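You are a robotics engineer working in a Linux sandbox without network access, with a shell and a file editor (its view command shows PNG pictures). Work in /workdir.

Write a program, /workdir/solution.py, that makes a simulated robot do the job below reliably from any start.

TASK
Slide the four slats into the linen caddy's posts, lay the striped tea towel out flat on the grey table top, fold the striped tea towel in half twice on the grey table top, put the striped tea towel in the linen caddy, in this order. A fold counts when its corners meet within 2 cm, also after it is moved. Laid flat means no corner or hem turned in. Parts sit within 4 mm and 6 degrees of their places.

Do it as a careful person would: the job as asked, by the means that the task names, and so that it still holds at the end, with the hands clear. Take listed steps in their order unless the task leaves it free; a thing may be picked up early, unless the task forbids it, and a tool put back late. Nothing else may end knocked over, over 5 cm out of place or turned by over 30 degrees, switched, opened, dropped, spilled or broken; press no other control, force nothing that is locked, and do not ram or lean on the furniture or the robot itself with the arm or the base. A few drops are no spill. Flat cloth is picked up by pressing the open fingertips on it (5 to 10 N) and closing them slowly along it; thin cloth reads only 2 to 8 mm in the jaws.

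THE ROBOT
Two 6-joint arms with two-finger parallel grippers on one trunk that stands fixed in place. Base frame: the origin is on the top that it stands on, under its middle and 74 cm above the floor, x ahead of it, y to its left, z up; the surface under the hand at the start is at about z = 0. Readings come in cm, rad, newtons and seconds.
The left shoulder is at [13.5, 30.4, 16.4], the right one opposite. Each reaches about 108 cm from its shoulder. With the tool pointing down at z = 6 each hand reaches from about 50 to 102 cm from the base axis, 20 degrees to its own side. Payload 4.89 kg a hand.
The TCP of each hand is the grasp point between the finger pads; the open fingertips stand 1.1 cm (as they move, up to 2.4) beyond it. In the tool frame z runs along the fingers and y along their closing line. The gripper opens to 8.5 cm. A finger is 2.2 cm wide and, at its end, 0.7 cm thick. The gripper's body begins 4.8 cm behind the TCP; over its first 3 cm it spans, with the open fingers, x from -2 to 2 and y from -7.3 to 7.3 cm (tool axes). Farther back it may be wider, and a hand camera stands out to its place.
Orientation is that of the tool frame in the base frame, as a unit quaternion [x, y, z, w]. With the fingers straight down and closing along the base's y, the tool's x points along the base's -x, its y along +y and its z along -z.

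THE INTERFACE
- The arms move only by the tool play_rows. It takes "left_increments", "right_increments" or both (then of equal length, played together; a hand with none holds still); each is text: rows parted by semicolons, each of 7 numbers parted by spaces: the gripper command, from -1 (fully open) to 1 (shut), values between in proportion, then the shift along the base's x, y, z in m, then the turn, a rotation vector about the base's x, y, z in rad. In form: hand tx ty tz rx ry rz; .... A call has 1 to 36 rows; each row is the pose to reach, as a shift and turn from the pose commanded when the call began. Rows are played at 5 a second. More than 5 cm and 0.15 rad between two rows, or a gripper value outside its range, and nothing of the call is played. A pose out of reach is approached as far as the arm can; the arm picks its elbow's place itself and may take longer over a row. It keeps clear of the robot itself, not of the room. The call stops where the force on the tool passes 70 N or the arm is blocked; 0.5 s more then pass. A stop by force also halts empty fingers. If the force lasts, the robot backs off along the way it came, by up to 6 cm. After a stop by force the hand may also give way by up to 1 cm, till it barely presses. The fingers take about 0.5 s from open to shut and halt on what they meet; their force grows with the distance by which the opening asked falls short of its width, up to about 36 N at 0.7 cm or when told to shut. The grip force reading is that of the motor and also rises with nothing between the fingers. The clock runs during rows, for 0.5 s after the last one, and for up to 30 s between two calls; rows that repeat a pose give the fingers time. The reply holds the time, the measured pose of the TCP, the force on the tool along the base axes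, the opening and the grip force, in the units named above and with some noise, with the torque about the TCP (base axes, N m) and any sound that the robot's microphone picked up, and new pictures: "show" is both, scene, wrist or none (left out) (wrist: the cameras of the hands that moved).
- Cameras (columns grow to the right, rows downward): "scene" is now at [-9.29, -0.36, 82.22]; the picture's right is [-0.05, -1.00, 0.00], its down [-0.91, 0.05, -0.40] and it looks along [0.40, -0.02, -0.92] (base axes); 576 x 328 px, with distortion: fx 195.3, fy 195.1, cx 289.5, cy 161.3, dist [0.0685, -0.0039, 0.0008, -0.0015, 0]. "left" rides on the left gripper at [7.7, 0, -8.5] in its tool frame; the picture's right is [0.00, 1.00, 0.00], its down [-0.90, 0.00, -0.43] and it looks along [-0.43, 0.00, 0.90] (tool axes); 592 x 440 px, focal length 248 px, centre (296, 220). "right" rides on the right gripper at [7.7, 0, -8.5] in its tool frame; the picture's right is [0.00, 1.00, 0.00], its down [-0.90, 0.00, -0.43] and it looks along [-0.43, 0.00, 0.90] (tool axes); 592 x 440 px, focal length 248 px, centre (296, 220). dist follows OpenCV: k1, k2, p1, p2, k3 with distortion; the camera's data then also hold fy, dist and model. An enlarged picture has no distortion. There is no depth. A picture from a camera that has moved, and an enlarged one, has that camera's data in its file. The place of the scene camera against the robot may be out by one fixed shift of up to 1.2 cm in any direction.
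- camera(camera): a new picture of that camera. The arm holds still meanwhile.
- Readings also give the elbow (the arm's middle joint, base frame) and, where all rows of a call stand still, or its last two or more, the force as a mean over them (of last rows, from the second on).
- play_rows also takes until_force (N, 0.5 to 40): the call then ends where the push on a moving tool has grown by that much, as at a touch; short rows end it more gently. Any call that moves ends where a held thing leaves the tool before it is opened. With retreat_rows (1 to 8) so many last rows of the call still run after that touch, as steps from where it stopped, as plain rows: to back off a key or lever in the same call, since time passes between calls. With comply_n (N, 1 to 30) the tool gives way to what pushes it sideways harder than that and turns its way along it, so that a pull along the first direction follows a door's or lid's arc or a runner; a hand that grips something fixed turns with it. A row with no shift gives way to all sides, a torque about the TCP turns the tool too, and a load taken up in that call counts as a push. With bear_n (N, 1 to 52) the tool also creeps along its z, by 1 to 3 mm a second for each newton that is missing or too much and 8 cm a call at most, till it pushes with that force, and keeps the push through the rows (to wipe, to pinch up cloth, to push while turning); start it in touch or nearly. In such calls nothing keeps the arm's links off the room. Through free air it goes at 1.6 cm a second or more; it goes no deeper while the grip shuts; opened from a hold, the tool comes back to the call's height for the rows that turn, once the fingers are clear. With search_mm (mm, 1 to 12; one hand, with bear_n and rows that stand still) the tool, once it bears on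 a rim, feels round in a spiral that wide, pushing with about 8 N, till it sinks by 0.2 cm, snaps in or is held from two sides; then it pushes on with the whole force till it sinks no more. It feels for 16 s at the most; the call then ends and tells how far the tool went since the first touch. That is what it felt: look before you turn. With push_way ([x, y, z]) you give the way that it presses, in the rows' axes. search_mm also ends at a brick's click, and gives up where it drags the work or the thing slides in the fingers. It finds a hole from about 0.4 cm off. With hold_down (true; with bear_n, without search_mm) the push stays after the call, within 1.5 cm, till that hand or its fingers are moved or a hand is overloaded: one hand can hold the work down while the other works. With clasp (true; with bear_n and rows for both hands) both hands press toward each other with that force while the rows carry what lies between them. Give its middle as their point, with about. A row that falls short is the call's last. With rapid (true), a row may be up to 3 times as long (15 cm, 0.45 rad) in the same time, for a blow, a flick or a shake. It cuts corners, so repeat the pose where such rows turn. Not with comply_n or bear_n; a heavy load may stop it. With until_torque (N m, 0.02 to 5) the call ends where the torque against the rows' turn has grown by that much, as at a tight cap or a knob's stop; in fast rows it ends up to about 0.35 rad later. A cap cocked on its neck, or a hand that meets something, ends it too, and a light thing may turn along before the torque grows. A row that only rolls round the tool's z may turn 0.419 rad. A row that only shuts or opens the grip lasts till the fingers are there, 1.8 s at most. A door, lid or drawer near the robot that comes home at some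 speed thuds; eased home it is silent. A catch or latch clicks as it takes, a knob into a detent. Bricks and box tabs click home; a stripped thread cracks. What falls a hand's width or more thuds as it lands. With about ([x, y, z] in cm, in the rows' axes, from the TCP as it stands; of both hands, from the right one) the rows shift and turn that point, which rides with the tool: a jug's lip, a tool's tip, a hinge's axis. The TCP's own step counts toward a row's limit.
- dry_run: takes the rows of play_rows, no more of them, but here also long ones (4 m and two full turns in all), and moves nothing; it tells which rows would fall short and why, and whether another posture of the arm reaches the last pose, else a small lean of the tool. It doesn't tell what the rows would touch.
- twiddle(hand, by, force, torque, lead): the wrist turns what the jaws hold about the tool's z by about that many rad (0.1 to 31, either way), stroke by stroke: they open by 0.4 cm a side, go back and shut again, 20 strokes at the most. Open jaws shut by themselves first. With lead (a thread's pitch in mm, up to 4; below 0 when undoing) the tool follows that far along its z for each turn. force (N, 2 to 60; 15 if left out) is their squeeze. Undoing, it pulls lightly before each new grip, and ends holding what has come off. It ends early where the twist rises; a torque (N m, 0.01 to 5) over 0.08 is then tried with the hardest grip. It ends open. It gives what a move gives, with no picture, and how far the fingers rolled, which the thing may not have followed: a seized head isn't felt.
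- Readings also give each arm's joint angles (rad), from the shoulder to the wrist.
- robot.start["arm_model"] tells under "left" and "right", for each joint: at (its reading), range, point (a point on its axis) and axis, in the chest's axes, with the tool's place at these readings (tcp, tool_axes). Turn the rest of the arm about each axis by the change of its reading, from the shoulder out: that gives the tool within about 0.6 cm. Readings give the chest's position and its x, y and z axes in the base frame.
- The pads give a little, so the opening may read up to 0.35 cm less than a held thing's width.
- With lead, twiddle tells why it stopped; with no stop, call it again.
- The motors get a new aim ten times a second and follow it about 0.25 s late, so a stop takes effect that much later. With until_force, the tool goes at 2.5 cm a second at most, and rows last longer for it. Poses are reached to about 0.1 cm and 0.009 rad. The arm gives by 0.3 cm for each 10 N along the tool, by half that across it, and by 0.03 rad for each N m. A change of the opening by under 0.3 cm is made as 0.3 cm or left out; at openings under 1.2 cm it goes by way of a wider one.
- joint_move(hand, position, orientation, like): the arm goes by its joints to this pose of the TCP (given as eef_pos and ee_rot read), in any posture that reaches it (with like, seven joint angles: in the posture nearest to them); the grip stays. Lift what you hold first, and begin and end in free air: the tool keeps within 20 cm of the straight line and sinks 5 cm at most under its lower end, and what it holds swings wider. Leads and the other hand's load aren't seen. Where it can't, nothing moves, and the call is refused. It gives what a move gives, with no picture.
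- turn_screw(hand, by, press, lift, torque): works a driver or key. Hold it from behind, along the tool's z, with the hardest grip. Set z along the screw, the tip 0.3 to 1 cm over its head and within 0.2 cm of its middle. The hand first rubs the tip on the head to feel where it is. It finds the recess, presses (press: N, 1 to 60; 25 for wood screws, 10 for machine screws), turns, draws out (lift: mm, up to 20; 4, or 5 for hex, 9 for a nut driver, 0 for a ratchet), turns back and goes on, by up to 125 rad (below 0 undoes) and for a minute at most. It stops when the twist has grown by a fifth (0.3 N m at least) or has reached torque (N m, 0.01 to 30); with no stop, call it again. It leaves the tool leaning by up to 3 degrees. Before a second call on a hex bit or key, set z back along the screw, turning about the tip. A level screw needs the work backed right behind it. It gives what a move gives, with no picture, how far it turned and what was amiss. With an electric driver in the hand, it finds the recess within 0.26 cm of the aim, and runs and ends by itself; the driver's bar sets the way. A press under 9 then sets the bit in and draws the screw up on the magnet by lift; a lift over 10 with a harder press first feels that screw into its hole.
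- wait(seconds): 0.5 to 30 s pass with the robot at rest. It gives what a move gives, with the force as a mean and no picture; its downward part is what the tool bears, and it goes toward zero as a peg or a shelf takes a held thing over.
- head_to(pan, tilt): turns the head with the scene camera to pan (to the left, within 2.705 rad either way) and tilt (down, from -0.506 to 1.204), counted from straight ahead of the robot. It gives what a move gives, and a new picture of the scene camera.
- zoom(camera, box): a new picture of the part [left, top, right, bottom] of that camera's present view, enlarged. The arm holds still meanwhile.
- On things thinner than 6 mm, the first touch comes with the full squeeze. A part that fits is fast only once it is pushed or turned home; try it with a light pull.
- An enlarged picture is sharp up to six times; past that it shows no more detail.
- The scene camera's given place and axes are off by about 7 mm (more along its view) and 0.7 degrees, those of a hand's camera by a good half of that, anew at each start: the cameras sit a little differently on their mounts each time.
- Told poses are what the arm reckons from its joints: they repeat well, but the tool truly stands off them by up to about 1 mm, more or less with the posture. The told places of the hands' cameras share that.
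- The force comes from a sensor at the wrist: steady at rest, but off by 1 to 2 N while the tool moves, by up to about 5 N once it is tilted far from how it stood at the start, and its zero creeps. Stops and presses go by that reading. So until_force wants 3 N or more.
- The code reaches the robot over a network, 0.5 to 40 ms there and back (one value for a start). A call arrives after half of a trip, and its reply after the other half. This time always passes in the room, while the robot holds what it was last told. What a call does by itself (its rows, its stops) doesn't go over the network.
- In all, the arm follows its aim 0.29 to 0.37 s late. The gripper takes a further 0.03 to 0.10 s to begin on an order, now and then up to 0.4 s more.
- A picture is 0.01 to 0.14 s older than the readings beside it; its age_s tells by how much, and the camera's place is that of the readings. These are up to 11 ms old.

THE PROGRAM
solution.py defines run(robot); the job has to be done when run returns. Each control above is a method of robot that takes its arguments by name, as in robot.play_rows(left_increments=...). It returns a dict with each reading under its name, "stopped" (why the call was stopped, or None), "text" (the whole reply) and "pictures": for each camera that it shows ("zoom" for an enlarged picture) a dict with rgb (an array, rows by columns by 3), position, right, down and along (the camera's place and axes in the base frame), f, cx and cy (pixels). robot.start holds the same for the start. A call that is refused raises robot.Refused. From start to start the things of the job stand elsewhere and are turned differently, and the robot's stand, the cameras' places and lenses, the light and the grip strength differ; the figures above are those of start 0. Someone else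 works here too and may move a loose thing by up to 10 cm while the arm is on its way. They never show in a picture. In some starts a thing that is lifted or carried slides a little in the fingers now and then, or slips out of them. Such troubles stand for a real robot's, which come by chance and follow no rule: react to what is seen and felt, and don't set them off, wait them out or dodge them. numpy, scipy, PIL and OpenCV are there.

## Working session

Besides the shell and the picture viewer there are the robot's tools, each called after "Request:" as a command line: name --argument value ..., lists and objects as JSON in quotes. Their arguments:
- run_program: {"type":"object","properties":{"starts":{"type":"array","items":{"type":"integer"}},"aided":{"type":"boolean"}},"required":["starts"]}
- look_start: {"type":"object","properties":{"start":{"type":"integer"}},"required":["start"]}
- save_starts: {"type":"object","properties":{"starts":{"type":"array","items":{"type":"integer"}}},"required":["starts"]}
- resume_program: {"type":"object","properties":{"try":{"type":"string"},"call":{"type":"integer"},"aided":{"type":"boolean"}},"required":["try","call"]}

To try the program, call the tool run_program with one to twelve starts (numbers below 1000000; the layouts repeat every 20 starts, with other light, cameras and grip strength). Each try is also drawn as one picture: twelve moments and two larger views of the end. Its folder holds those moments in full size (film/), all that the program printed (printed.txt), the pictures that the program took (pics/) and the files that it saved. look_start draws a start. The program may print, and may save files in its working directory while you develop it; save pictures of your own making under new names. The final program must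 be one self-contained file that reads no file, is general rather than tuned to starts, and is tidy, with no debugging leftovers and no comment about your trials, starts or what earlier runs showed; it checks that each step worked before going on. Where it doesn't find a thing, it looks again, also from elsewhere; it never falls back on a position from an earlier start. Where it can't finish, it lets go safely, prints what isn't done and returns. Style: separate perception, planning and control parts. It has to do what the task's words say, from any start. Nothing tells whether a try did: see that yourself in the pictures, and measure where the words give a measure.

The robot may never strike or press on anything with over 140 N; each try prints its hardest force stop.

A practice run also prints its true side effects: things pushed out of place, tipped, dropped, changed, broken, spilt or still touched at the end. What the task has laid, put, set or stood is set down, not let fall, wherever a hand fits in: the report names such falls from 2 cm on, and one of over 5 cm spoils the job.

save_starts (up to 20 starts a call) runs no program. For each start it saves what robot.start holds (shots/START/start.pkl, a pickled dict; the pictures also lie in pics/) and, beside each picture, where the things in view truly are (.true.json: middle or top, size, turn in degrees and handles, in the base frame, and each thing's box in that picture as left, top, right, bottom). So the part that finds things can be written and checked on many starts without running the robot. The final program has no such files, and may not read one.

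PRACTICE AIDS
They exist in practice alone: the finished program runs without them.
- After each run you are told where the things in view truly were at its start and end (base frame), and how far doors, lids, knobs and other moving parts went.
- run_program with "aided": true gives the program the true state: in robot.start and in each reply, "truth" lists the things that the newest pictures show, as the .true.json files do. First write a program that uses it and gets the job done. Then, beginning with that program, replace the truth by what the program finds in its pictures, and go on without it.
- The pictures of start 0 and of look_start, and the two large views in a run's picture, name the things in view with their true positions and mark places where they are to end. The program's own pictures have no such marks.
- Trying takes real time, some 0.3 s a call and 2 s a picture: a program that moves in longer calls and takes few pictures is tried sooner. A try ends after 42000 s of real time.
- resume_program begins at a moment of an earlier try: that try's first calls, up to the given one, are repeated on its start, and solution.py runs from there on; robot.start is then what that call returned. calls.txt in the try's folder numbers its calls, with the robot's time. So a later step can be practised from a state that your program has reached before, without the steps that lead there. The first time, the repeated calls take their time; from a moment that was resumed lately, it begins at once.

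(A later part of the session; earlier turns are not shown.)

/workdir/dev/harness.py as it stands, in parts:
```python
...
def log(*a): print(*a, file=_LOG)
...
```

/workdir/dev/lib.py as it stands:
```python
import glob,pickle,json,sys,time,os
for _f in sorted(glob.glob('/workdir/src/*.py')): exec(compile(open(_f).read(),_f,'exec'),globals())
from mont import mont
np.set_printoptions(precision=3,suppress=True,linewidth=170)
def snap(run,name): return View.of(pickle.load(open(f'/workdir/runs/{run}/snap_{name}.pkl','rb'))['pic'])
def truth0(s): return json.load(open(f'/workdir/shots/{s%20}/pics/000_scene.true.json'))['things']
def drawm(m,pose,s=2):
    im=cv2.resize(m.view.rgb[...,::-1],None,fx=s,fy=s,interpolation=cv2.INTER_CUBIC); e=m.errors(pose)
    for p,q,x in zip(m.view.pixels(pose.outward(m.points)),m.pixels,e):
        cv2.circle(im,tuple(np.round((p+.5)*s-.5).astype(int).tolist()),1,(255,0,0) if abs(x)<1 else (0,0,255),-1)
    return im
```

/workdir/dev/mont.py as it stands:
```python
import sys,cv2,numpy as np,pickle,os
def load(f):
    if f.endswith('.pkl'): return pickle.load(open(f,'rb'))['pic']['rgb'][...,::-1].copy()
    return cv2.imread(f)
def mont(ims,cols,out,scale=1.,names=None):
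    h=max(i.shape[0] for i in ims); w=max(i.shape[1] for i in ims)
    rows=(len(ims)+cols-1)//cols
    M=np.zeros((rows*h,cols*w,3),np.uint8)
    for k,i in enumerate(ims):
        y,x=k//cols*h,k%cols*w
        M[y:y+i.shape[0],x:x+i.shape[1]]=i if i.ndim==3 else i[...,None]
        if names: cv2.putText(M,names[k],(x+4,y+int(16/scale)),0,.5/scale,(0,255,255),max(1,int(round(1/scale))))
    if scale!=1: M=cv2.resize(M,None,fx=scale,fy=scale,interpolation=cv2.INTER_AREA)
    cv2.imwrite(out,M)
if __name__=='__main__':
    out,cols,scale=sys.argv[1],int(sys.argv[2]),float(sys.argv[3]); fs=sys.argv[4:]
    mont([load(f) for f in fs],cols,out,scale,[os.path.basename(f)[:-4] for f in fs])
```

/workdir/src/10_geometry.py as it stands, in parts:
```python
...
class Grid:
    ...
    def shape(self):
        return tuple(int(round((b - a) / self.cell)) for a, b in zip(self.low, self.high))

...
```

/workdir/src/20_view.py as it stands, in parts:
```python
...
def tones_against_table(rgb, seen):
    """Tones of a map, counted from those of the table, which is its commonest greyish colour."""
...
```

Request:
run_program --starts '[2,4,13,21,26,28,30,31,32,34,35,36]' --aided true

```text
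start 2: the program ran to its end; ended at 89 s after 55 calls; force stops 0; side effects: none; picture: runs/011_start2/film.png
truly, at the start (base frame, cm): linen caddy middle [46.8, 7.6, 3.2], turned 90.0 degrees; long green slat middle [46.1, 24.2, 3.3], turned 174.0 degrees; short green slat middle [46.5, 27.6, 3.3], turned 174.0 degrees; short green slat middle [46.9, 30.9, 3.3], turned 174.0 degrees; long green slat middle [47.2, 34.3, 3.3], turned 174.0 degrees; striped tea towel middle [44.3, -27.4, 2.1], its own corners [[32.4, -29.8, 0.1], [35.9, -20.3, 0.1], [41.0, -20.1, 0.1], [53.1, -34.0, 0.1]], 21% lying open; grey table top top [27.0, -11.0, 0.0], turned 90.0 degrees; linen caddy top [46.8, 7.6, 0.8], turned 90.0 degrees; slat rack middle [46.7, 29.3, 1.1], turned 84.0 degrees
truly, at the end (base frame, cm): linen caddy middle [46.8, 7.6, 3.2], turned 90.0 degrees; long green slat middle [46.9, -3.4, 3.3], turned -180.0 degrees; short green slat middle [52.6, 14.7, 1.1], turned 122.0 degrees; short green slat middle [46.9, 30.9, 3.3], turned 174.0 degrees; long green slat middle [47.2, 34.3, 3.3], turned 174.0 degrees; striped tea towel middle [44.3, -27.4, 2.1], its own corners [[32.4, -29.8, 0.1], [35.9, -20.3, 0.1], [41.0, -20.1, 0.1], [53.1, -34.0, 0.1]], 21% lying open; grey table top top [27.0, -11.0, 0.0], turned 90.0 degrees; linen caddy top [46.8, 7.6, 0.8], turned 90.0 degrees; slat rack middle [46.7, 29.2, 1.1], turned 84.0 degrees
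DROP 1 stopped in row 15 (left hand): the held thing left

start 4: the program ran to its end; ended at 86 s after 55 calls; force stops 0; side effects: none; picture: runs/011_start4/film.png
truly, at the start (base frame, cm): linen caddy middle [54.1, 16.8, 3.2], turned 93.0 degrees; long green slat middle [47.8, 34.2, 3.3], turned -173.0 degrees; short green slat middle [47.4, 37.6, 3.3], turned -173.0 degrees; short green slat middle [47.0, 41.0, 3.3], turned -173.0 degrees; long green slat middle [46.6, 44.3, 3.3], turned -173.0 degrees; striped tea towel middle [49.3, -17.4, 2.1], its own corners [[37.4, -19.8, 0.1], [40.9, -10.3, 0.1], [46.0, -10.1, 0.1], [58.1, -24.0, 0.1]], 21% lying open; grey table top top [32.0, -1.0, 0.0], turned 90.0 degrees; linen caddy top [54.1, 16.8, 0.8], turned 93.0 degrees; slat rack middle [47.2, 39.3, 1.1], turned 97.0 degrees
truly, at the end (base frame, cm): linen caddy middle [54.1, 16.8, 3.2], turned 93.0 degrees; long green slat middle [54.7, 5.8, 3.3], turned -178.0 degrees; short green slat middle [65.2, 20.4, 3.3], turned 106.0 degrees; short green slat middle [47.0, 41.0, 3.3], turned -173.0 degrees; long green slat middle [46.6, 44.4, 3.3], turned -173.0 degrees; striped tea towel middle [49.3, -17.4, 2.1], its own corners [[37.4, -19.8, 0.1], [40.9, -10.3, 0.1], [46.0, -10.1, 0.1], [58.1, -24.0, 0.1]], 21% lying open; grey table top top [32.0, -1.0, 0.0], turned 90.0 degrees; linen caddy top [54.1, 16.8, 0.8], turned 93.0 degrees; slat rack middle [47.2, 39.3, 1.1], turned 97.0 degrees
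DROP 1 on purpose

start 13: the program ran to its end; ended at 115 s after 70 calls; force stops 0; side effects: none; picture: runs/011_start13/film.png
truly, at the start (base frame, cm): linen caddy middle [49.4, 6.6, 3.2], turned 89.0 degrees; long green slat middle [48.6, 23.6, 3.3], turned 171.0 degrees; short green slat middle [49.1, 27.0, 3.3], turned 171.0 degrees; short green slat middle [49.6, 30.3, 3.3], turned 171.0 degrees; long green slat middle [50.2, 33.7, 3.3], turned 171.0 degrees; striped tea towel middle [44.3, -27.4, 2.1], its own corners [[32.4, -29.8, 0.1], [35.9, -20.3, 0.1], [41.0, -20.1, 0.1], [53.1, -34.0, 0.1]], 21% lying open; grey table top top [27.0, -11.0, 0.0], turned 90.0 degrees; linen caddy top [49.4, 6.6, 0.8], turned 89.0 degrees; slat rack middle [49.4, 28.7, 1.1], turned 81.0 degrees
truly, at the end (base frame, cm): linen caddy middle [49.4, 6.6, 3.2], turned 89.0 degrees; long green slat middle [49.3, -4.4, 3.3], turned 179.0 degrees; short green slat middle [63.5, 6.3, 3.3], turned 89.0 degrees; short green slat middle [34.1, 9.8, 1.0], turned 117.0 degrees; long green slat middle [50.2, 33.7, 3.3], turned 171.0 degrees; striped tea towel middle [44.3, -27.4, 2.1], its own corners [[32.4, -29.8, 0.1], [35.9, -20.3, 0.1], [41.0, -20.1, 0.1], [53.1, -34.0, 0.1]], 21% lying open; grey table top top [27.0, -11.0, 0.0], turned 90.0 degrees; linen caddy top [49.4, 6.6, 0.8], turned 89.0 degrees; slat rack middle [49.4, 28.6, 1.1], turned 81.0 degrees
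DROP 2 on purpose

start 21: the program ran to its end; ended at 87 s after 55 calls; force stops 0; side effects: none; picture: runs/011_start21/film.png
truly, at the start (base frame, cm): linen caddy middle [46.4, 8.1, 3.2], turned 91.0 degrees; long green slat middle [46.7, 23.8, 3.3], turned -177.0 degrees; short green slat middle [46.6, 27.2, 3.3], turned -177.0 degrees; short green slat middle [46.4, 30.5, 3.3], turned -177.0 degrees; long green slat middle [46.2, 33.9, 3.3], turned -177.0 degrees; striped tea towel middle [44.3, -27.4, 2.1], its own corners [[32.4, -29.8, 0.1], [35.9, -20.3, 0.1], [41.0, -20.1, 0.1], [53.1, -34.0, 0.1]], 21% lying open; grey table top top [27.0, -11.0, 0.0], turned 90.0 degrees; linen caddy top [46.4, 8.1, 0.8], turned 91.0 degrees; slat rack middle [46.5, 28.9, 1.1], turned 93.0 degrees
truly, at the end (base frame, cm): linen caddy middle [46.4, 8.1, 3.2], turned 91.0 degrees; long green slat middle [46.6, -2.8, 3.3], turned -179.0 degrees; short green slat middle [53.5, 13.3, 1.1], turned 120.0 degrees; short green slat middle [46.4, 30.6, 3.3], turned -177.0 degrees; long green slat middle [46.2, 34.0, 3.3], turned -177.0 degrees; striped tea towel middle [44.3, -27.4, 2.1], its own corners [[32.4, -29.8, 0.1], [35.9, -20.3, 0.1], [41.0, -20.1, 0.1], [53.1, -34.0, 0.1]], 21% lying open; grey table top top [27.0, -11.0, 0.0], turned 90.0 degrees; linen caddy top [46.4, 8.1, 0.8], turned 91.0 degrees; slat rack middle [46.5, 28.9, 1.1], turned 93.0 degrees
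DROP 1 stopped in row 17 (left hand): the held thing left

start 26: the program ran to its end; ended at 141 s after 85 calls; force stops 0; side effects: none; picture: runs/011_start26/film.png
truly, at the start (base frame, cm): linen caddy middle [45.5, 7.5, 3.2], turned 90.0 degrees; long green slat middle [44.4, 23.2, 3.3], turned -176.0 degrees; short green slat middle [44.2, 26.6, 3.3], turned -176.0 degrees; short green slat middle [44.0, 30.0, 3.3], turned -176.0 degrees; long green slat middle [43.8, 33.4, 3.3], turned -176.0 degrees; striped tea towel middle [44.3, -27.4, 2.1], its own corners [[32.4, -29.8, 0.1], [35.9, -20.3, 0.1], [41.0, -20.1, 0.1], [53.1, -34.0, 0.1]], 21% lying open; grey table top top [27.0, -11.0, 0.0], turned 90.0 degrees; linen caddy top [45.5, 7.5, 0.8], turned 90.0 degrees; slat rack middle [44.1, 28.3, 1.1], turned 94.0 degrees
truly, at the end (base frame, cm): linen caddy middle [45.5, 7.5, 3.2], turned 90.0 degrees; long green slat middle [45.6, -3.5, 3.3], turned 180.0 degrees; short green slat middle [59.4, 7.4, 3.3], turned 90.0 degrees; short green slat middle [31.5, 7.4, 3.3], turned 90.0 degrees; long green slat middle [44.6, 24.5, 2.5], turned 167.0 degrees; striped tea towel middle [44.3, -27.4, 2.1], its own corners [[32.4, -29.8, 0.1], [35.9, -20.3, 0.1], [41.0, -20.1, 0.1], [53.1, -34.0, 0.1]], 21% lying open; grey table top top [27.0, -11.0, 0.0], turned 90.0 degrees; linen caddy top [45.5, 7.5, 0.8], turned 90.0 degrees; slat rack middle [44.1, 28.3, 1.1], turned 94.0 degrees
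DROP 3 on purpose

start 28: the program ran to its end; ended at 90 s after 55 calls; force stops 0; side effects: none; picture: runs/011_start28/film.png
truly, at the start (base frame, cm): linen caddy middle [48.4, 7.9, 3.2], turned 92.0 degrees; long green slat middle [44.3, 23.7, 3.3], turned -179.0 degrees; short green slat middle [44.3, 27.1, 3.3], turned -179.0 degrees; short green slat middle [44.2, 30.5, 3.3], turned -179.0 degrees; long green slat middle [44.2, 33.9, 3.3], turned -179.0 degrees; striped tea towel middle [44.3, -27.4, 2.1], its own corners [[32.4, -29.8, 0.1], [35.9, -20.3, 0.1], [41.0, -20.1, 0.1], [53.1, -34.0, 0.1]], 21% lying open; grey table top top [27.0, -11.0, 0.0], turned 90.0 degrees; linen caddy top [48.4, 7.9, 0.8], turned 92.0 degrees; slat rack middle [44.3, 28.8, 1.1], turned 91.0 degrees
truly, at the end (base frame, cm): linen caddy middle [48.4, 7.8, 3.2], turned 92.0 degrees; long green slat middle [48.9, -3.1, 3.3], turned -178.0 degrees; short green slat middle [57.6, 13.3, 3.3], turned 116.0 degrees; short green slat middle [44.2, 30.5, 3.3], turned -179.0 degrees; long green slat middle [44.2, 33.9, 3.3], turned -179.0 degrees; striped tea towel middle [44.3, -27.4, 2.1], its own corners [[32.4, -29.8, 0.1], [35.9, -20.3, 0.1], [41.0, -20.1, 0.1], [53.1, -34.0, 0.1]], 21% lying open; grey table top top [27.0, -11.0, 0.0], turned 90.0 degrees; linen caddy top [48.4, 7.8, 0.8], turned 92.0 degrees; slat rack middle [44.3, 28.8, 1.1], turned 91.0 degrees
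DROP 1 on purpose

start 30: the program ran to its end; ended at 141 s after 85 calls; force stops 0; side effects: none; picture: runs/011_start30/film.png
truly, at the start (base frame, cm): linen caddy middle [45.5, 7.5, 3.2], turned 90.0 degrees; long green slat middle [42.0, 23.6, 3.3], turned 176.0 degrees; short green slat middle [42.3, 27.0, 3.3], turned 176.0 degrees; short green slat middle [42.5, 30.4, 3.3], turned 176.0 degrees; long green slat middle [42.8, 33.8, 3.3], turned 176.0 degrees; striped tea towel middle [44.3, -27.4, 2.1], its own corners [[32.4, -29.8, 0.1], [35.9, -20.3, 0.1], [41.0, -20.1, 0.1], [53.1, -34.0, 0.1]], 21% lying open; grey table top top [27.0, -11.0, 0.0], turned 90.0 degrees; linen caddy top [45.5, 7.5, 0.8], turned 90.0 degrees; slat rack middle [42.4, 28.7, 1.1], turned 86.0 degrees
truly, at the end (base frame, cm): linen caddy middle [45.5, 7.5, 3.2], turned 90.0 degrees; long green slat middle [45.6, -3.5, 3.3], turned 180.0 degrees; short green slat middle [59.5, 7.5, 3.3], turned 90.0 degrees; short green slat middle [31.6, 7.4, 3.3], turned 90.0 degrees; long green slat middle [43.2, 33.3, 2.9], turned 176.0 degrees; striped tea towel middle [44.3, -27.4, 2.1], its own corners [[32.4, -29.8, 0.1], [35.9, -20.3, 0.1], [41.0, -20.1, 0.1], [53.1, -34.0, 0.1]], 21% lying open; grey table top top [27.0, -11.0, 0.0], turned 90.0 degrees; linen caddy top [45.5, 7.5, 0.8], turned 90.0 degrees; slat rack middle [42.4, 28.7, 1.1], turned 86.0 degrees
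DROP 3 on purpose

start 31: the program ran to its end; ended at 146 s after 89 calls; force stops 0; side effects: none; picture: runs/011_start31/film.png
truly, at the start (base frame, cm): linen caddy middle [45.5, 7.5, 3.2], turned 90.0 degrees; long green slat middle [42.7, 23.5, 3.3], turned -174.0 degrees; short green slat middle [42.3, 26.9, 3.3], turned -174.0 degrees; short green slat middle [41.9, 30.3, 3.3], turned -174.0 degrees; long green slat middle [41.6, 33.7, 3.3], turned -174.0 degrees; striped tea towel middle [44.3, -27.4, 2.1], its own corners [[32.4, -29.8, 0.1], [35.9, -20.3, 0.1], [41.0, -20.1, 0.1], [53.1, -34.0, 0.1]], 21% lying open; grey table top top [27.0, -11.0, 0.0], turned 90.0 degrees; linen caddy top [45.5, 7.5, 0.8], turned 90.0 degrees; slat rack middle [42.1, 28.6, 1.1], turned 96.0 degrees
truly, at the end (base frame, cm): linen caddy middle [45.5, 7.5, 3.2], turned 90.0 degrees; long green slat middle [45.5, -3.5, 3.3], turned 180.0 degrees; short green slat middle [59.5, 7.3, 3.3], turned 90.0 degrees; short green slat middle [31.5, 7.3, 3.3], turned 90.0 degrees; long green slat middle [45.3, 20.4, 2.5], turned -179.0 degrees; striped tea towel middle [44.3, -27.4, 2.1], its own corners [[32.4, -29.8, 0.1], [35.9, -20.3, 0.1], [41.0, -20.1, 0.1], [53.1, -34.0, 0.1]], 21% lying open; grey table top top [27.0, -11.0, 0.0], turned 90.0 degrees; linen caddy top [45.5, 7.5, 0.8], turned 90.0 degrees; slat rack middle [42.1, 28.6, 1.1], turned 96.0 degrees
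DROP 3 on purpose

start 32: the program ran to its end; ended at 85 s after 54 calls; force stops 0; side effects: none; picture: runs/011_start32/film.png
truly, at the start (base frame, cm): linen caddy middle [50.5, 7.5, 3.2], turned 90.0 degrees; long green slat middle [52.8, 23.3, 3.3], turned 177.0 degrees; short green slat middle [53.0, 26.7, 3.3], turned 177.0 degrees; short green slat middle [53.1, 30.1, 3.3], turned 177.0 degrees; long green slat middle [53.3, 33.5, 3.3], turned 177.0 degrees; striped tea towel middle [49.3, -27.4, 2.1], its own corners [[37.4, -29.8, 0.1], [40.9, -20.3, 0.1], [46.0, -20.1, 0.1], [58.1, -34.0, 0.1]], 21% lying open; grey table top top [32.0, -11.0, 0.0], turned 90.0 degrees; linen caddy top [50.5, 7.5, 0.8], turned 90.0 degrees; slat rack middle [53.0, 28.4, 1.1], turned 87.0 degrees
truly, at the end (base frame, cm): linen caddy middle [50.5, 7.4, 3.2], turned 90.0 degrees; long green slat middle [50.6, -3.6, 3.3], turned -180.0 degrees; short green slat middle [53.0, 26.7, 3.3], turned 177.0 degrees; short green slat middle [53.1, 30.1, 3.3], turned 177.0 degrees; long green slat middle [53.3, 33.5, 3.3], turned 177.0 degrees; striped tea towel middle [49.3, -27.4, 2.1], its own corners [[37.4, -29.8, 0.1], [40.9, -20.3, 0.1], [46.0, -20.1, 0.1], [58.1, -34.0, 0.1]], 21% lying open; grey table top top [32.0, -11.0, 0.0], turned 90.0 degrees; linen caddy top [50.5, 7.4, 0.8], turned 90.0 degrees; slat rack middle [53.1, 28.4, 1.1], turned 87.0 degrees
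DROP 1 stopped in row 7 (left hand): the held thing left

start 34: the program ran to its end; ended at 134 s after 85 calls; force stops 0; side effects: none; picture: runs/011_start34/film.png
truly, at the start (base frame, cm): linen caddy middle [50.5, 7.5, 3.2], turned 90.0 degrees; long green slat middle [52.5, 23.0, 3.3], turned 176.0 degrees; short green slat middle [52.8, 26.4, 3.3], turned 176.0 degrees; short green slat middle [53.0, 29.8, 3.3], turned 176.0 degrees; long green slat middle [53.3, 33.2, 3.3], turned 176.0 degrees; striped tea towel middle [49.3, -27.4, 2.1], its own corners [[37.4, -29.8, 0.1], [40.9, -20.3, 0.1], [46.0, -20.1, 0.1], [58.1, -34.0, 0.1]], 21% lying open; grey table top top [32.0, -11.0, 0.0], turned 90.0 degrees; linen caddy top [50.5, 7.5, 0.8], turned 90.0 degrees; slat rack middle [52.9, 28.1, 1.1], turned 86.0 degrees
truly, at the end (base frame, cm): linen caddy middle [50.5, 7.5, 3.2], turned 90.0 degrees; long green slat middle [50.5, -3.5, 3.3], turned 180.0 degrees; short green slat middle [64.4, 7.5, 3.3], turned 90.0 degrees; short green slat middle [36.5, 7.5, 3.3], turned 90.0 degrees; long green slat middle [53.1, 29.8, 2.5], turned 176.0 degrees; striped tea towel middle [49.3, -27.4, 2.1], its own corners [[37.4, -29.8, 0.1], [40.9, -20.3, 0.1], [46.0, -20.1, 0.1], [58.1, -34.0, 0.1]], 21% lying open; grey table top top [32.0, -11.0, 0.0], turned 90.0 degrees; linen caddy top [50.5, 7.5, 0.8], turned 90.0 degrees; slat rack middle [52.9, 28.1, 1.1], turned 86.0 degrees
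DROP 3 on purpose

start 35: the program ran to its end; ended at 140 s after 85 calls; force stops 0; side effects: none; picture: runs/011_start35/film.png
truly, at the start (base frame, cm): linen caddy middle [45.5, 7.5, 3.2], turned 90.0 degrees; long green slat middle [43.8, 22.6, 3.3], turned -179.0 degrees; short green slat middle [43.7, 26.0, 3.3], turned -179.0 degrees; short green slat middle [43.6, 29.4, 3.3], turned -179.0 degrees; long green slat middle [43.6, 32.8, 3.3], turned -179.0 degrees; striped tea towel middle [44.3, -27.4, 2.1], its own corners [[32.4, -29.8, 0.1], [35.9, -20.3, 0.1], [41.0, -20.1, 0.1], [53.1, -34.0, 0.1]], 21% lying open; grey table top top [27.0, -11.0, 0.0], turned 90.0 degrees; linen caddy top [45.5, 7.5, 0.8], turned 90.0 degrees; slat rack middle [43.7, 27.7, 1.1], turned 91.0 degrees
truly, at the end (base frame, cm): linen caddy middle [45.5, 7.5, 3.2], turned 90.0 degrees; long green slat middle [45.5, -3.5, 3.3], turned 180.0 degrees; short green slat middle [59.5, 7.5, 3.3], turned 90.0 degrees; short green slat middle [31.6, 7.5, 3.3], turned 90.0 degrees; long green slat middle [44.7, 23.4, 2.8], turned -179.0 degrees; striped tea towel middle [44.3, -27.4, 2.1], its own corners [[32.4, -29.8, 0.1], [35.9, -20.3, 0.1], [41.0, -20.1, 0.1], [53.1, -34.0, 0.1]], 21% lying open; grey table top top [27.0, -11.0, 0.0], turned 90.0 degrees; linen caddy top [45.5, 7.5, 0.8], turned 90.0 degrees; slat rack middle [43.7, 27.7, 1.1], turned 91.0 degrees
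DROP 3 on purpose

start 36: the program ran to its end; ended at 87 s after 55 calls; force stops 0; side effects: none; picture: runs/011_start36/film.png
truly, at the start (base frame, cm): linen caddy middle [45.5, 7.5, 3.2], turned 90.0 degrees; long green slat middle [46.4, 24.2, 3.3], turned 180.0 degrees; short green slat middle [46.4, 27.6, 3.3], turned 180.0 degrees; short green slat middle [46.4, 31.0, 3.3], turned 180.0 degrees; long green slat middle [46.4, 34.4, 3.3], turned 180.0 degrees; striped tea towel middle [44.3, -27.4, 2.1], its own corners [[32.4, -29.8, 0.1], [35.9, -20.3, 0.1], [41.0, -20.1, 0.1], [53.1, -34.0, 0.1]], 21% lying open; grey table top top [27.0, -11.0, 0.0], turned 90.0 degrees; linen caddy top [45.5, 7.5, 0.8], turned 90.0 degrees; slat rack middle [46.4, 29.3, 1.1], turned 90.0 degrees
truly, at the end (base frame, cm): linen caddy middle [45.5, 7.5, 3.2], turned 90.0 degrees; long green slat middle [45.6, -3.5, 3.3], turned 180.0 degrees; short green slat middle [49.4, 24.3, 2.7], turned 161.0 degrees; short green slat middle [46.4, 31.0, 3.3], turned 180.0 degrees; long green slat middle [46.4, 34.4, 3.3], turned 180.0 degrees; striped tea towel middle [44.3, -27.4, 2.1], its own corners [[32.4, -29.8, 0.1], [35.9, -20.3, 0.1], [41.0, -20.1, 0.1], [53.1, -34.0, 0.1]], 21% lying open; grey table top top [27.0, -11.0, 0.0], turned 90.0 degrees; linen caddy top [45.5, 7.5, 0.8], turned 90.0 degrees; slat rack middle [46.4, 29.3, 1.1], turned 90.0 degrees
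DROP 1 on purpose
```

```bash
cd /workdir/runs; for s in 2 4 13 21 26 28 30 31 32 34 35 36; do echo == $s $(grep HELD 011_start$s/log.txt | sed 's/HELD//; s/array//') $(grep -B1 DROPVIEW 011_start$s/log.txt | grep -o '^#[0-9]*' | head -1) $(grep -c push 011_start$s/log.txt); grep '^\[(' 011_start$s/log.txt; done; grep -B3 "DROP 1" 011_start2/log.txt | cut -c1-140; grep push 011_start31/log.txt | cut -c1-120; cd ..; F=""; for s in 2 4 13 21 26 28 30 31 34 35 36; do n=$(grep -B1 DROPVIEW runs/011_start$s/log.txt | grep -o '^#[0-9]*' | head -1 | tr -d '#'); F="$F runs/011_start$s/snap_$(printf %03d $n).pkl"; done; python3 dev/mont.py v/a.png 4 0.65 $F
```

```text
== 2 [(([0.02, 0.02, 1.41]), 0)] #41 2
[([46.9, -3.4, 3.3], -180.0, 0), ([52.6, 14.7, 1.1], 122.0, 90), ([46.9, 30.9, 3.3], 174.0, 0), ([47.2, 34.3, 3.3], 174.0, 0)]
== 4 [(([-0.1 , 0.09, 1.46]), 0)] #41 2
[([54.7, 5.8, 3.3], -178.0, 0), ([65.2, 20.4, 3.3], 106.0, 0), ([47.0, 41.0, 3.3], -173.0, 0), ([46.6, 44.4, 3.3], -173.0, 0)]
== 13 [(([ 0.03, -0.08, 1.41]), 0)] [(([-0.02, 0. , 1.45]), 0)] #56 4
[([49.3, -4.4, 3.3], 179.0, 0), ([63.5, 6.3, 3.3], 89.0, 0), ([34.1, 9.8, 1.0], 117.0, 95), ([50.2, 33.7, 3.3], 171.0, 0)]
== 21 [(([ 0.02, -0.05, 1.37]), 0)] #41 2
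[([46.6, -2.8, 3.3], -179.0, 0), ([53.5, 13.3, 1.1], 120.0, 90), ([46.4, 30.6, 3.3], -177.0, 0), ([46.2, 34.0, 3.3], -177.0, 0)]
== 26 [(([-0.01, -0.01, 1.39]), 0)] [(([-0.07, -0.11, 1.4 ]), 0)] [(([-0.12, -0.07, 1.38]), 0)] #71 6
[([45.6, -3.5, 3.3], 180.0, 0), ([59.4, 7.4, 3.3], 90.0, 0), ([31.5, 7.4, 3.3], 90.0, 0), ([44.6, 24.5, 2.5], 167.0, 90)]
== 28 [(([0.05, 0.04, 1.39]), 0)] #41 2
[([48.9, -3.1, 3.3], -178.0, 0), ([57.6, 13.3, 3.3], 116.0, 0), ([44.2, 30.5, 3.3], -179.0, 0), ([44.2, 33.9, 3.3], -179.0, 0)]
== 30 [(([-0.12, 0.03, 1.37]), 0)] [(([ 0.06, -0.01, 1.43]), 0)] [(([ 0.03, -0.01, 1.35]), 0)] #71 6
[([45.6, -3.5, 3.3], 180.0, 0), ([59.5, 7.5, 3.3], 90.0, 0), ([31.6, 7.4, 3.3], 90.0, 0), ([43.2, 33.3, 2.9], 176.0, 51)]
== 31 [(([ 0.09, -0.04, 1.4 ]), 0)] [(([-0.11, -0.07, 1.41]), 0)] [(([-0.12, -0.04, 1.42]), 0)] #75 8
[([45.5, -3.5, 3.3], 180.0, 0), ([59.5, 7.3, 3.3], 90.0, 0), ([31.5, 7.3, 3.3], 90.0, 0), ([45.3, 20.4, 2.5], -179.0, 0)]
== 32 [(([-0.01, 0.08, 1.39]), 0)] #40 2
[([50.6, -3.6, 3.3], -180.0, 0), ([53.0, 26.7, 3.3], 177.0, 0), ([53.1, 30.1, 3.3], 177.0, 0), ([53.3, 33.5, 3.3], 177.0, 0)]
== 34 [(([ 0.02, -0.02, 1.38]), 0)] [(([-0.06, -0. , 1.38]), 0)] [(([-0.01, -0.06, 1.37]), 1)] #71 6
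[([50.5, -3.5, 3.3], 180.0, 0), ([64.4, 7.5, 3.3], 90.0, 0), ([36.5, 7.5, 3.3], 90.0, 0), ([53.1, 29.8, 2.5], 176.0, 90)]
== 35 [(([0.05, 0.02, 1.42]), 0)] [(([0.01, 0.08, 1.44]), 0)] [(([-0.04, 0.05, 1.98]), 0)] #71 6
[([45.5, -3.5, 3.3], 180.0, 0), ([59.5, 7.5, 3.3], 90.0, 0), ([31.6, 7.5, 3.3], 90.0, 0), ([44.7, 23.4, 2.8], -179.0, 42)]
== 36 [(([-0.02, 0.03, 1.35]), 0)] #41 2
[([45.6, -3.5, 3.3], 180.0, 0), ([49.4, 24.3, 2.7], 161.0, 54), ([46.4, 31.0, 3.3], 180.0, 0), ([46.4, 34.4, 3.3], 180.0, 0)]
#35 t=57.6 grip | l [46.47, 27.52, 4.69] y-5.7 F[0.2, 1.0, 1.2] T[0.01, -0.03, -0.05] op0.59 
#36 t=59.7 shift/move | l [46.49, 27.51, 11.3] y-5.6 F[0.5, 0.2, -0.3] T[-0.03, 0.04, -0.01] op0.59 
#37 t=63.1 move | l [57.67, 12.06, 11.28] y-70.9 F[0.1, 0.2, 0.1] T[-0.03, 0.0, 0.0] op0.0 STOP stopped in row 15 (left hand): the held thin
DROP 1 stopped in row 15 (left hand): the held thing left the tool; the commanded pose is now the measured one
#26 t=42.4 push | l [45.52, -3.54, 9.34] y-0.2 F[0.2, 0.9, -0.4] T[-0.1, 0.03, 0.04] op0.61 
#27 t=45.9 push | l [45.55, -3.52, 4.7] y-0.1 F[-0.2, 0.8, 2.5] T[-0.02, 0.26, 0.04] op0.61 STOP stopped in row 13 (left
#41 t=68.4 push | l [59.54, 7.42, 9.29] y-90.2 F[0.0, 0.6, 1.1] T[-0.1, 0.01, 0.0] op0.61 
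#42 t=71.8 push | l [59.55, 7.38, 4.66] y-90.2 F[0.0, 0.1, 2.7] T[-0.09, 0.04, 0.0] op0.61 STOP stopped in row 13 (left 
#56 t=94.8 push | l [31.66, 7.37, 9.75] y-90.0 F[-0.5, 0.8, -0.6] T[-0.12, -0.08, -0.02] op0.61 STOP stopped in row 8 (l
#58 t=97.7 push | l [31.67, 7.42, 9.87] y-89.8 F[0.1, -0.1, -0.3] T[-0.02, 0.09, 0.01] op0.61 STOP stopped in row 7 (lef
#60 t=100.8 push | l [31.52, 7.44, 9.33] y-90.0 F[0.6, 0.6, 0.2] T[-0.09, 0.06, 0.02] op0.61 
#61 t=104.1 push | l [31.57, 7.4, 4.71] y-89.8 F[0.3, 0.6, 0.6] T[-0.19, 0.0, 0.02] op0.61 STOP stopped in row 13 (left 
```

View /workdir/v/a.png

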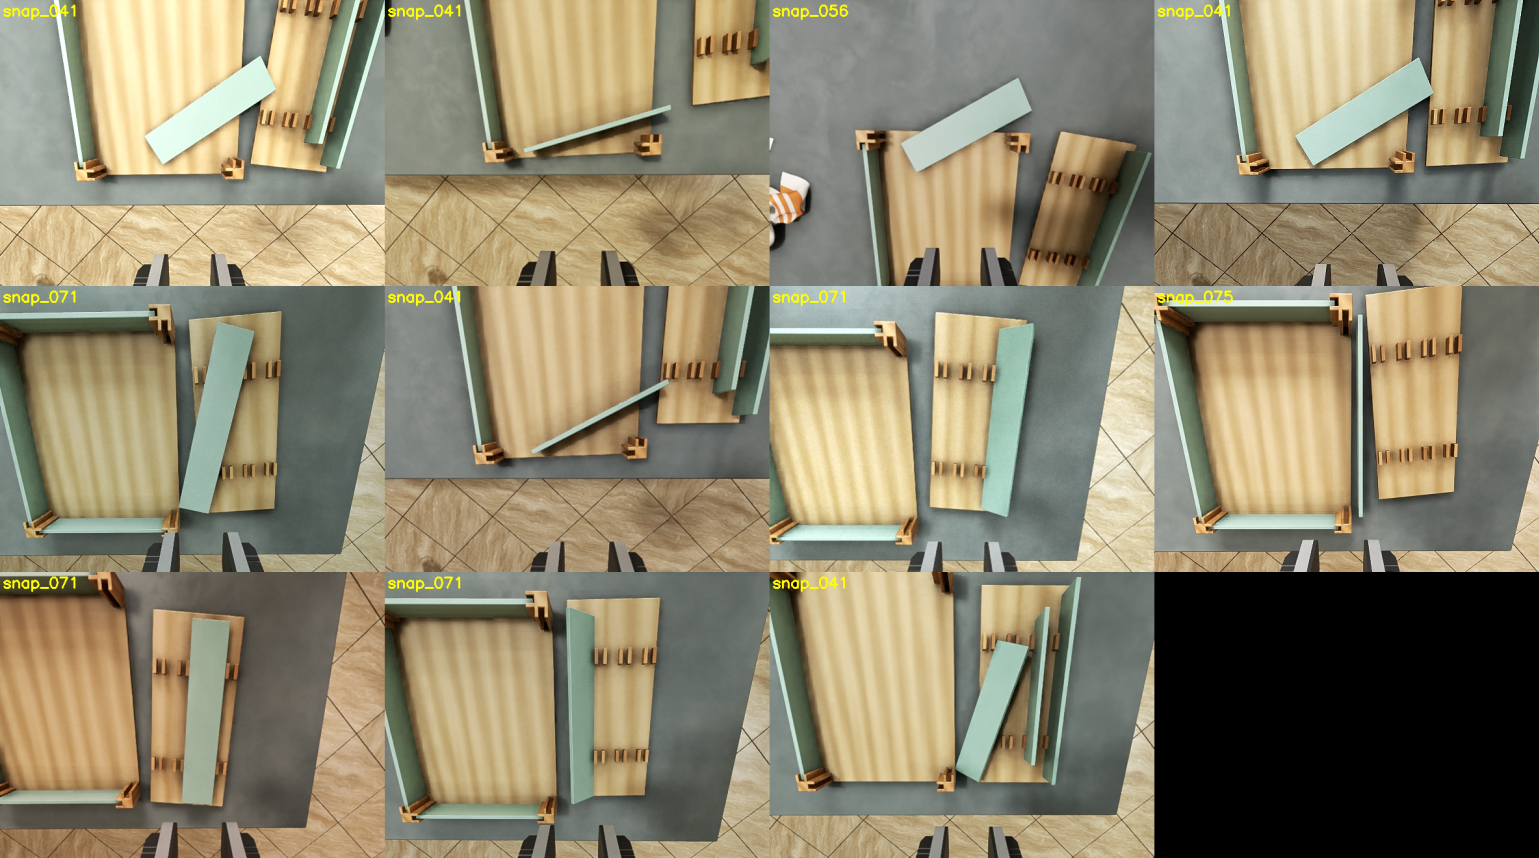

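```bash
cd /workdir; ls src dev runs/011_start2 | head -80; cat runs/011_start2/log.txt | grep -E "PIC|VIEW|seed"
```

```text
dev:
base0.py
e1.py
e2.py
e3.py
e4.py
e5.py
e6.py
e7.py
harness.py
lib.py
mont.py
t1.py
t2.py
t3.py
t4.py
t5.py
x1.py
x2.py

runs/011_start2:
cal.pkl
calls.txt
film
film.png
log.txt
pics
printed.txt
snap_004.pkl
snap_007.pkl
snap_010.pkl
snap_013.pkl
snap_017.pkl
snap_024.pkl
snap_032.pkl
snap_041.pkl
snap_044.pkl
snap_047.pkl
snap_050.pkl
snap_053.pkl
snap_055.pkl
solution.py

src:
00_head.py
10_geometry.py
20_view.py
30_rigid.py
50_poses.py
60_control.py
seed 2 /workdir/runs/011_start2
#4 PIC left look
#7 PIC left look
#10 PIC left look
#13 PIC left look
#17 PIC left look
RACKVIEW
#24 PIC right look
#32 PIC left look
RACKVIEW
#41 PIC left views/look
DROPVIEW
#44 PIC left views/look
DROPVIEW
#47 PIC left views/look
DROPVIEW
#50 PIC left views/look
DROPVIEW
#53 PIC left views/look
DROPVIEW
#55 PIC scene views/look
```

```bash
cd /workdir/dev; cat >> lib.py <<'E'
def rec(run,name): return pickle.load(open(f'/workdir/runs/{run}/snap_{int(name):03d}.pkl','rb'))
def tagged(run,tag):
    L=open(f'/workdir/runs/{run}/log.txt').read().split('\n')
    return ['%03d'%int(L[i-1].split()[0][1:]) for i,l in enumerate(L) if l.startswith(tag)]
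def pics(run,pat=''):
    return ['%03d'%int(l.split()[0][1:]) for l in open(f'/workdir/runs/{run}/log.txt') if ' PIC ' in l and pat in l]
def u8(x,lo=0,hi=1): return np.clip((np.asarray(x,float)-lo)/(hi-lo)*255,0,255).astype(np.uint8)
E
cat > t6.py <<'E'
from lib import *
ims=[]
for s in (2,4,13,21,26,28,30,31,34,35,36,32):
    run=f'011_start{s}'
    n=tagged(run,'DROPVIEW')[s%3]; v=snap(run,n); t=tones_against_table(v.rgb.astype(np.float32),np.ones(v.rgb.shape[:2],bool))
    g=cv2.GaussianBlur(t[...,2],(0,0),1.0)
    ims+=[v.rgb[...,::-1],u8(g,-.02,.08)]
mont(ims,6,'/workdir/v/a.png',.45)
E
python3 t6.py
```

```text
(no output)
```

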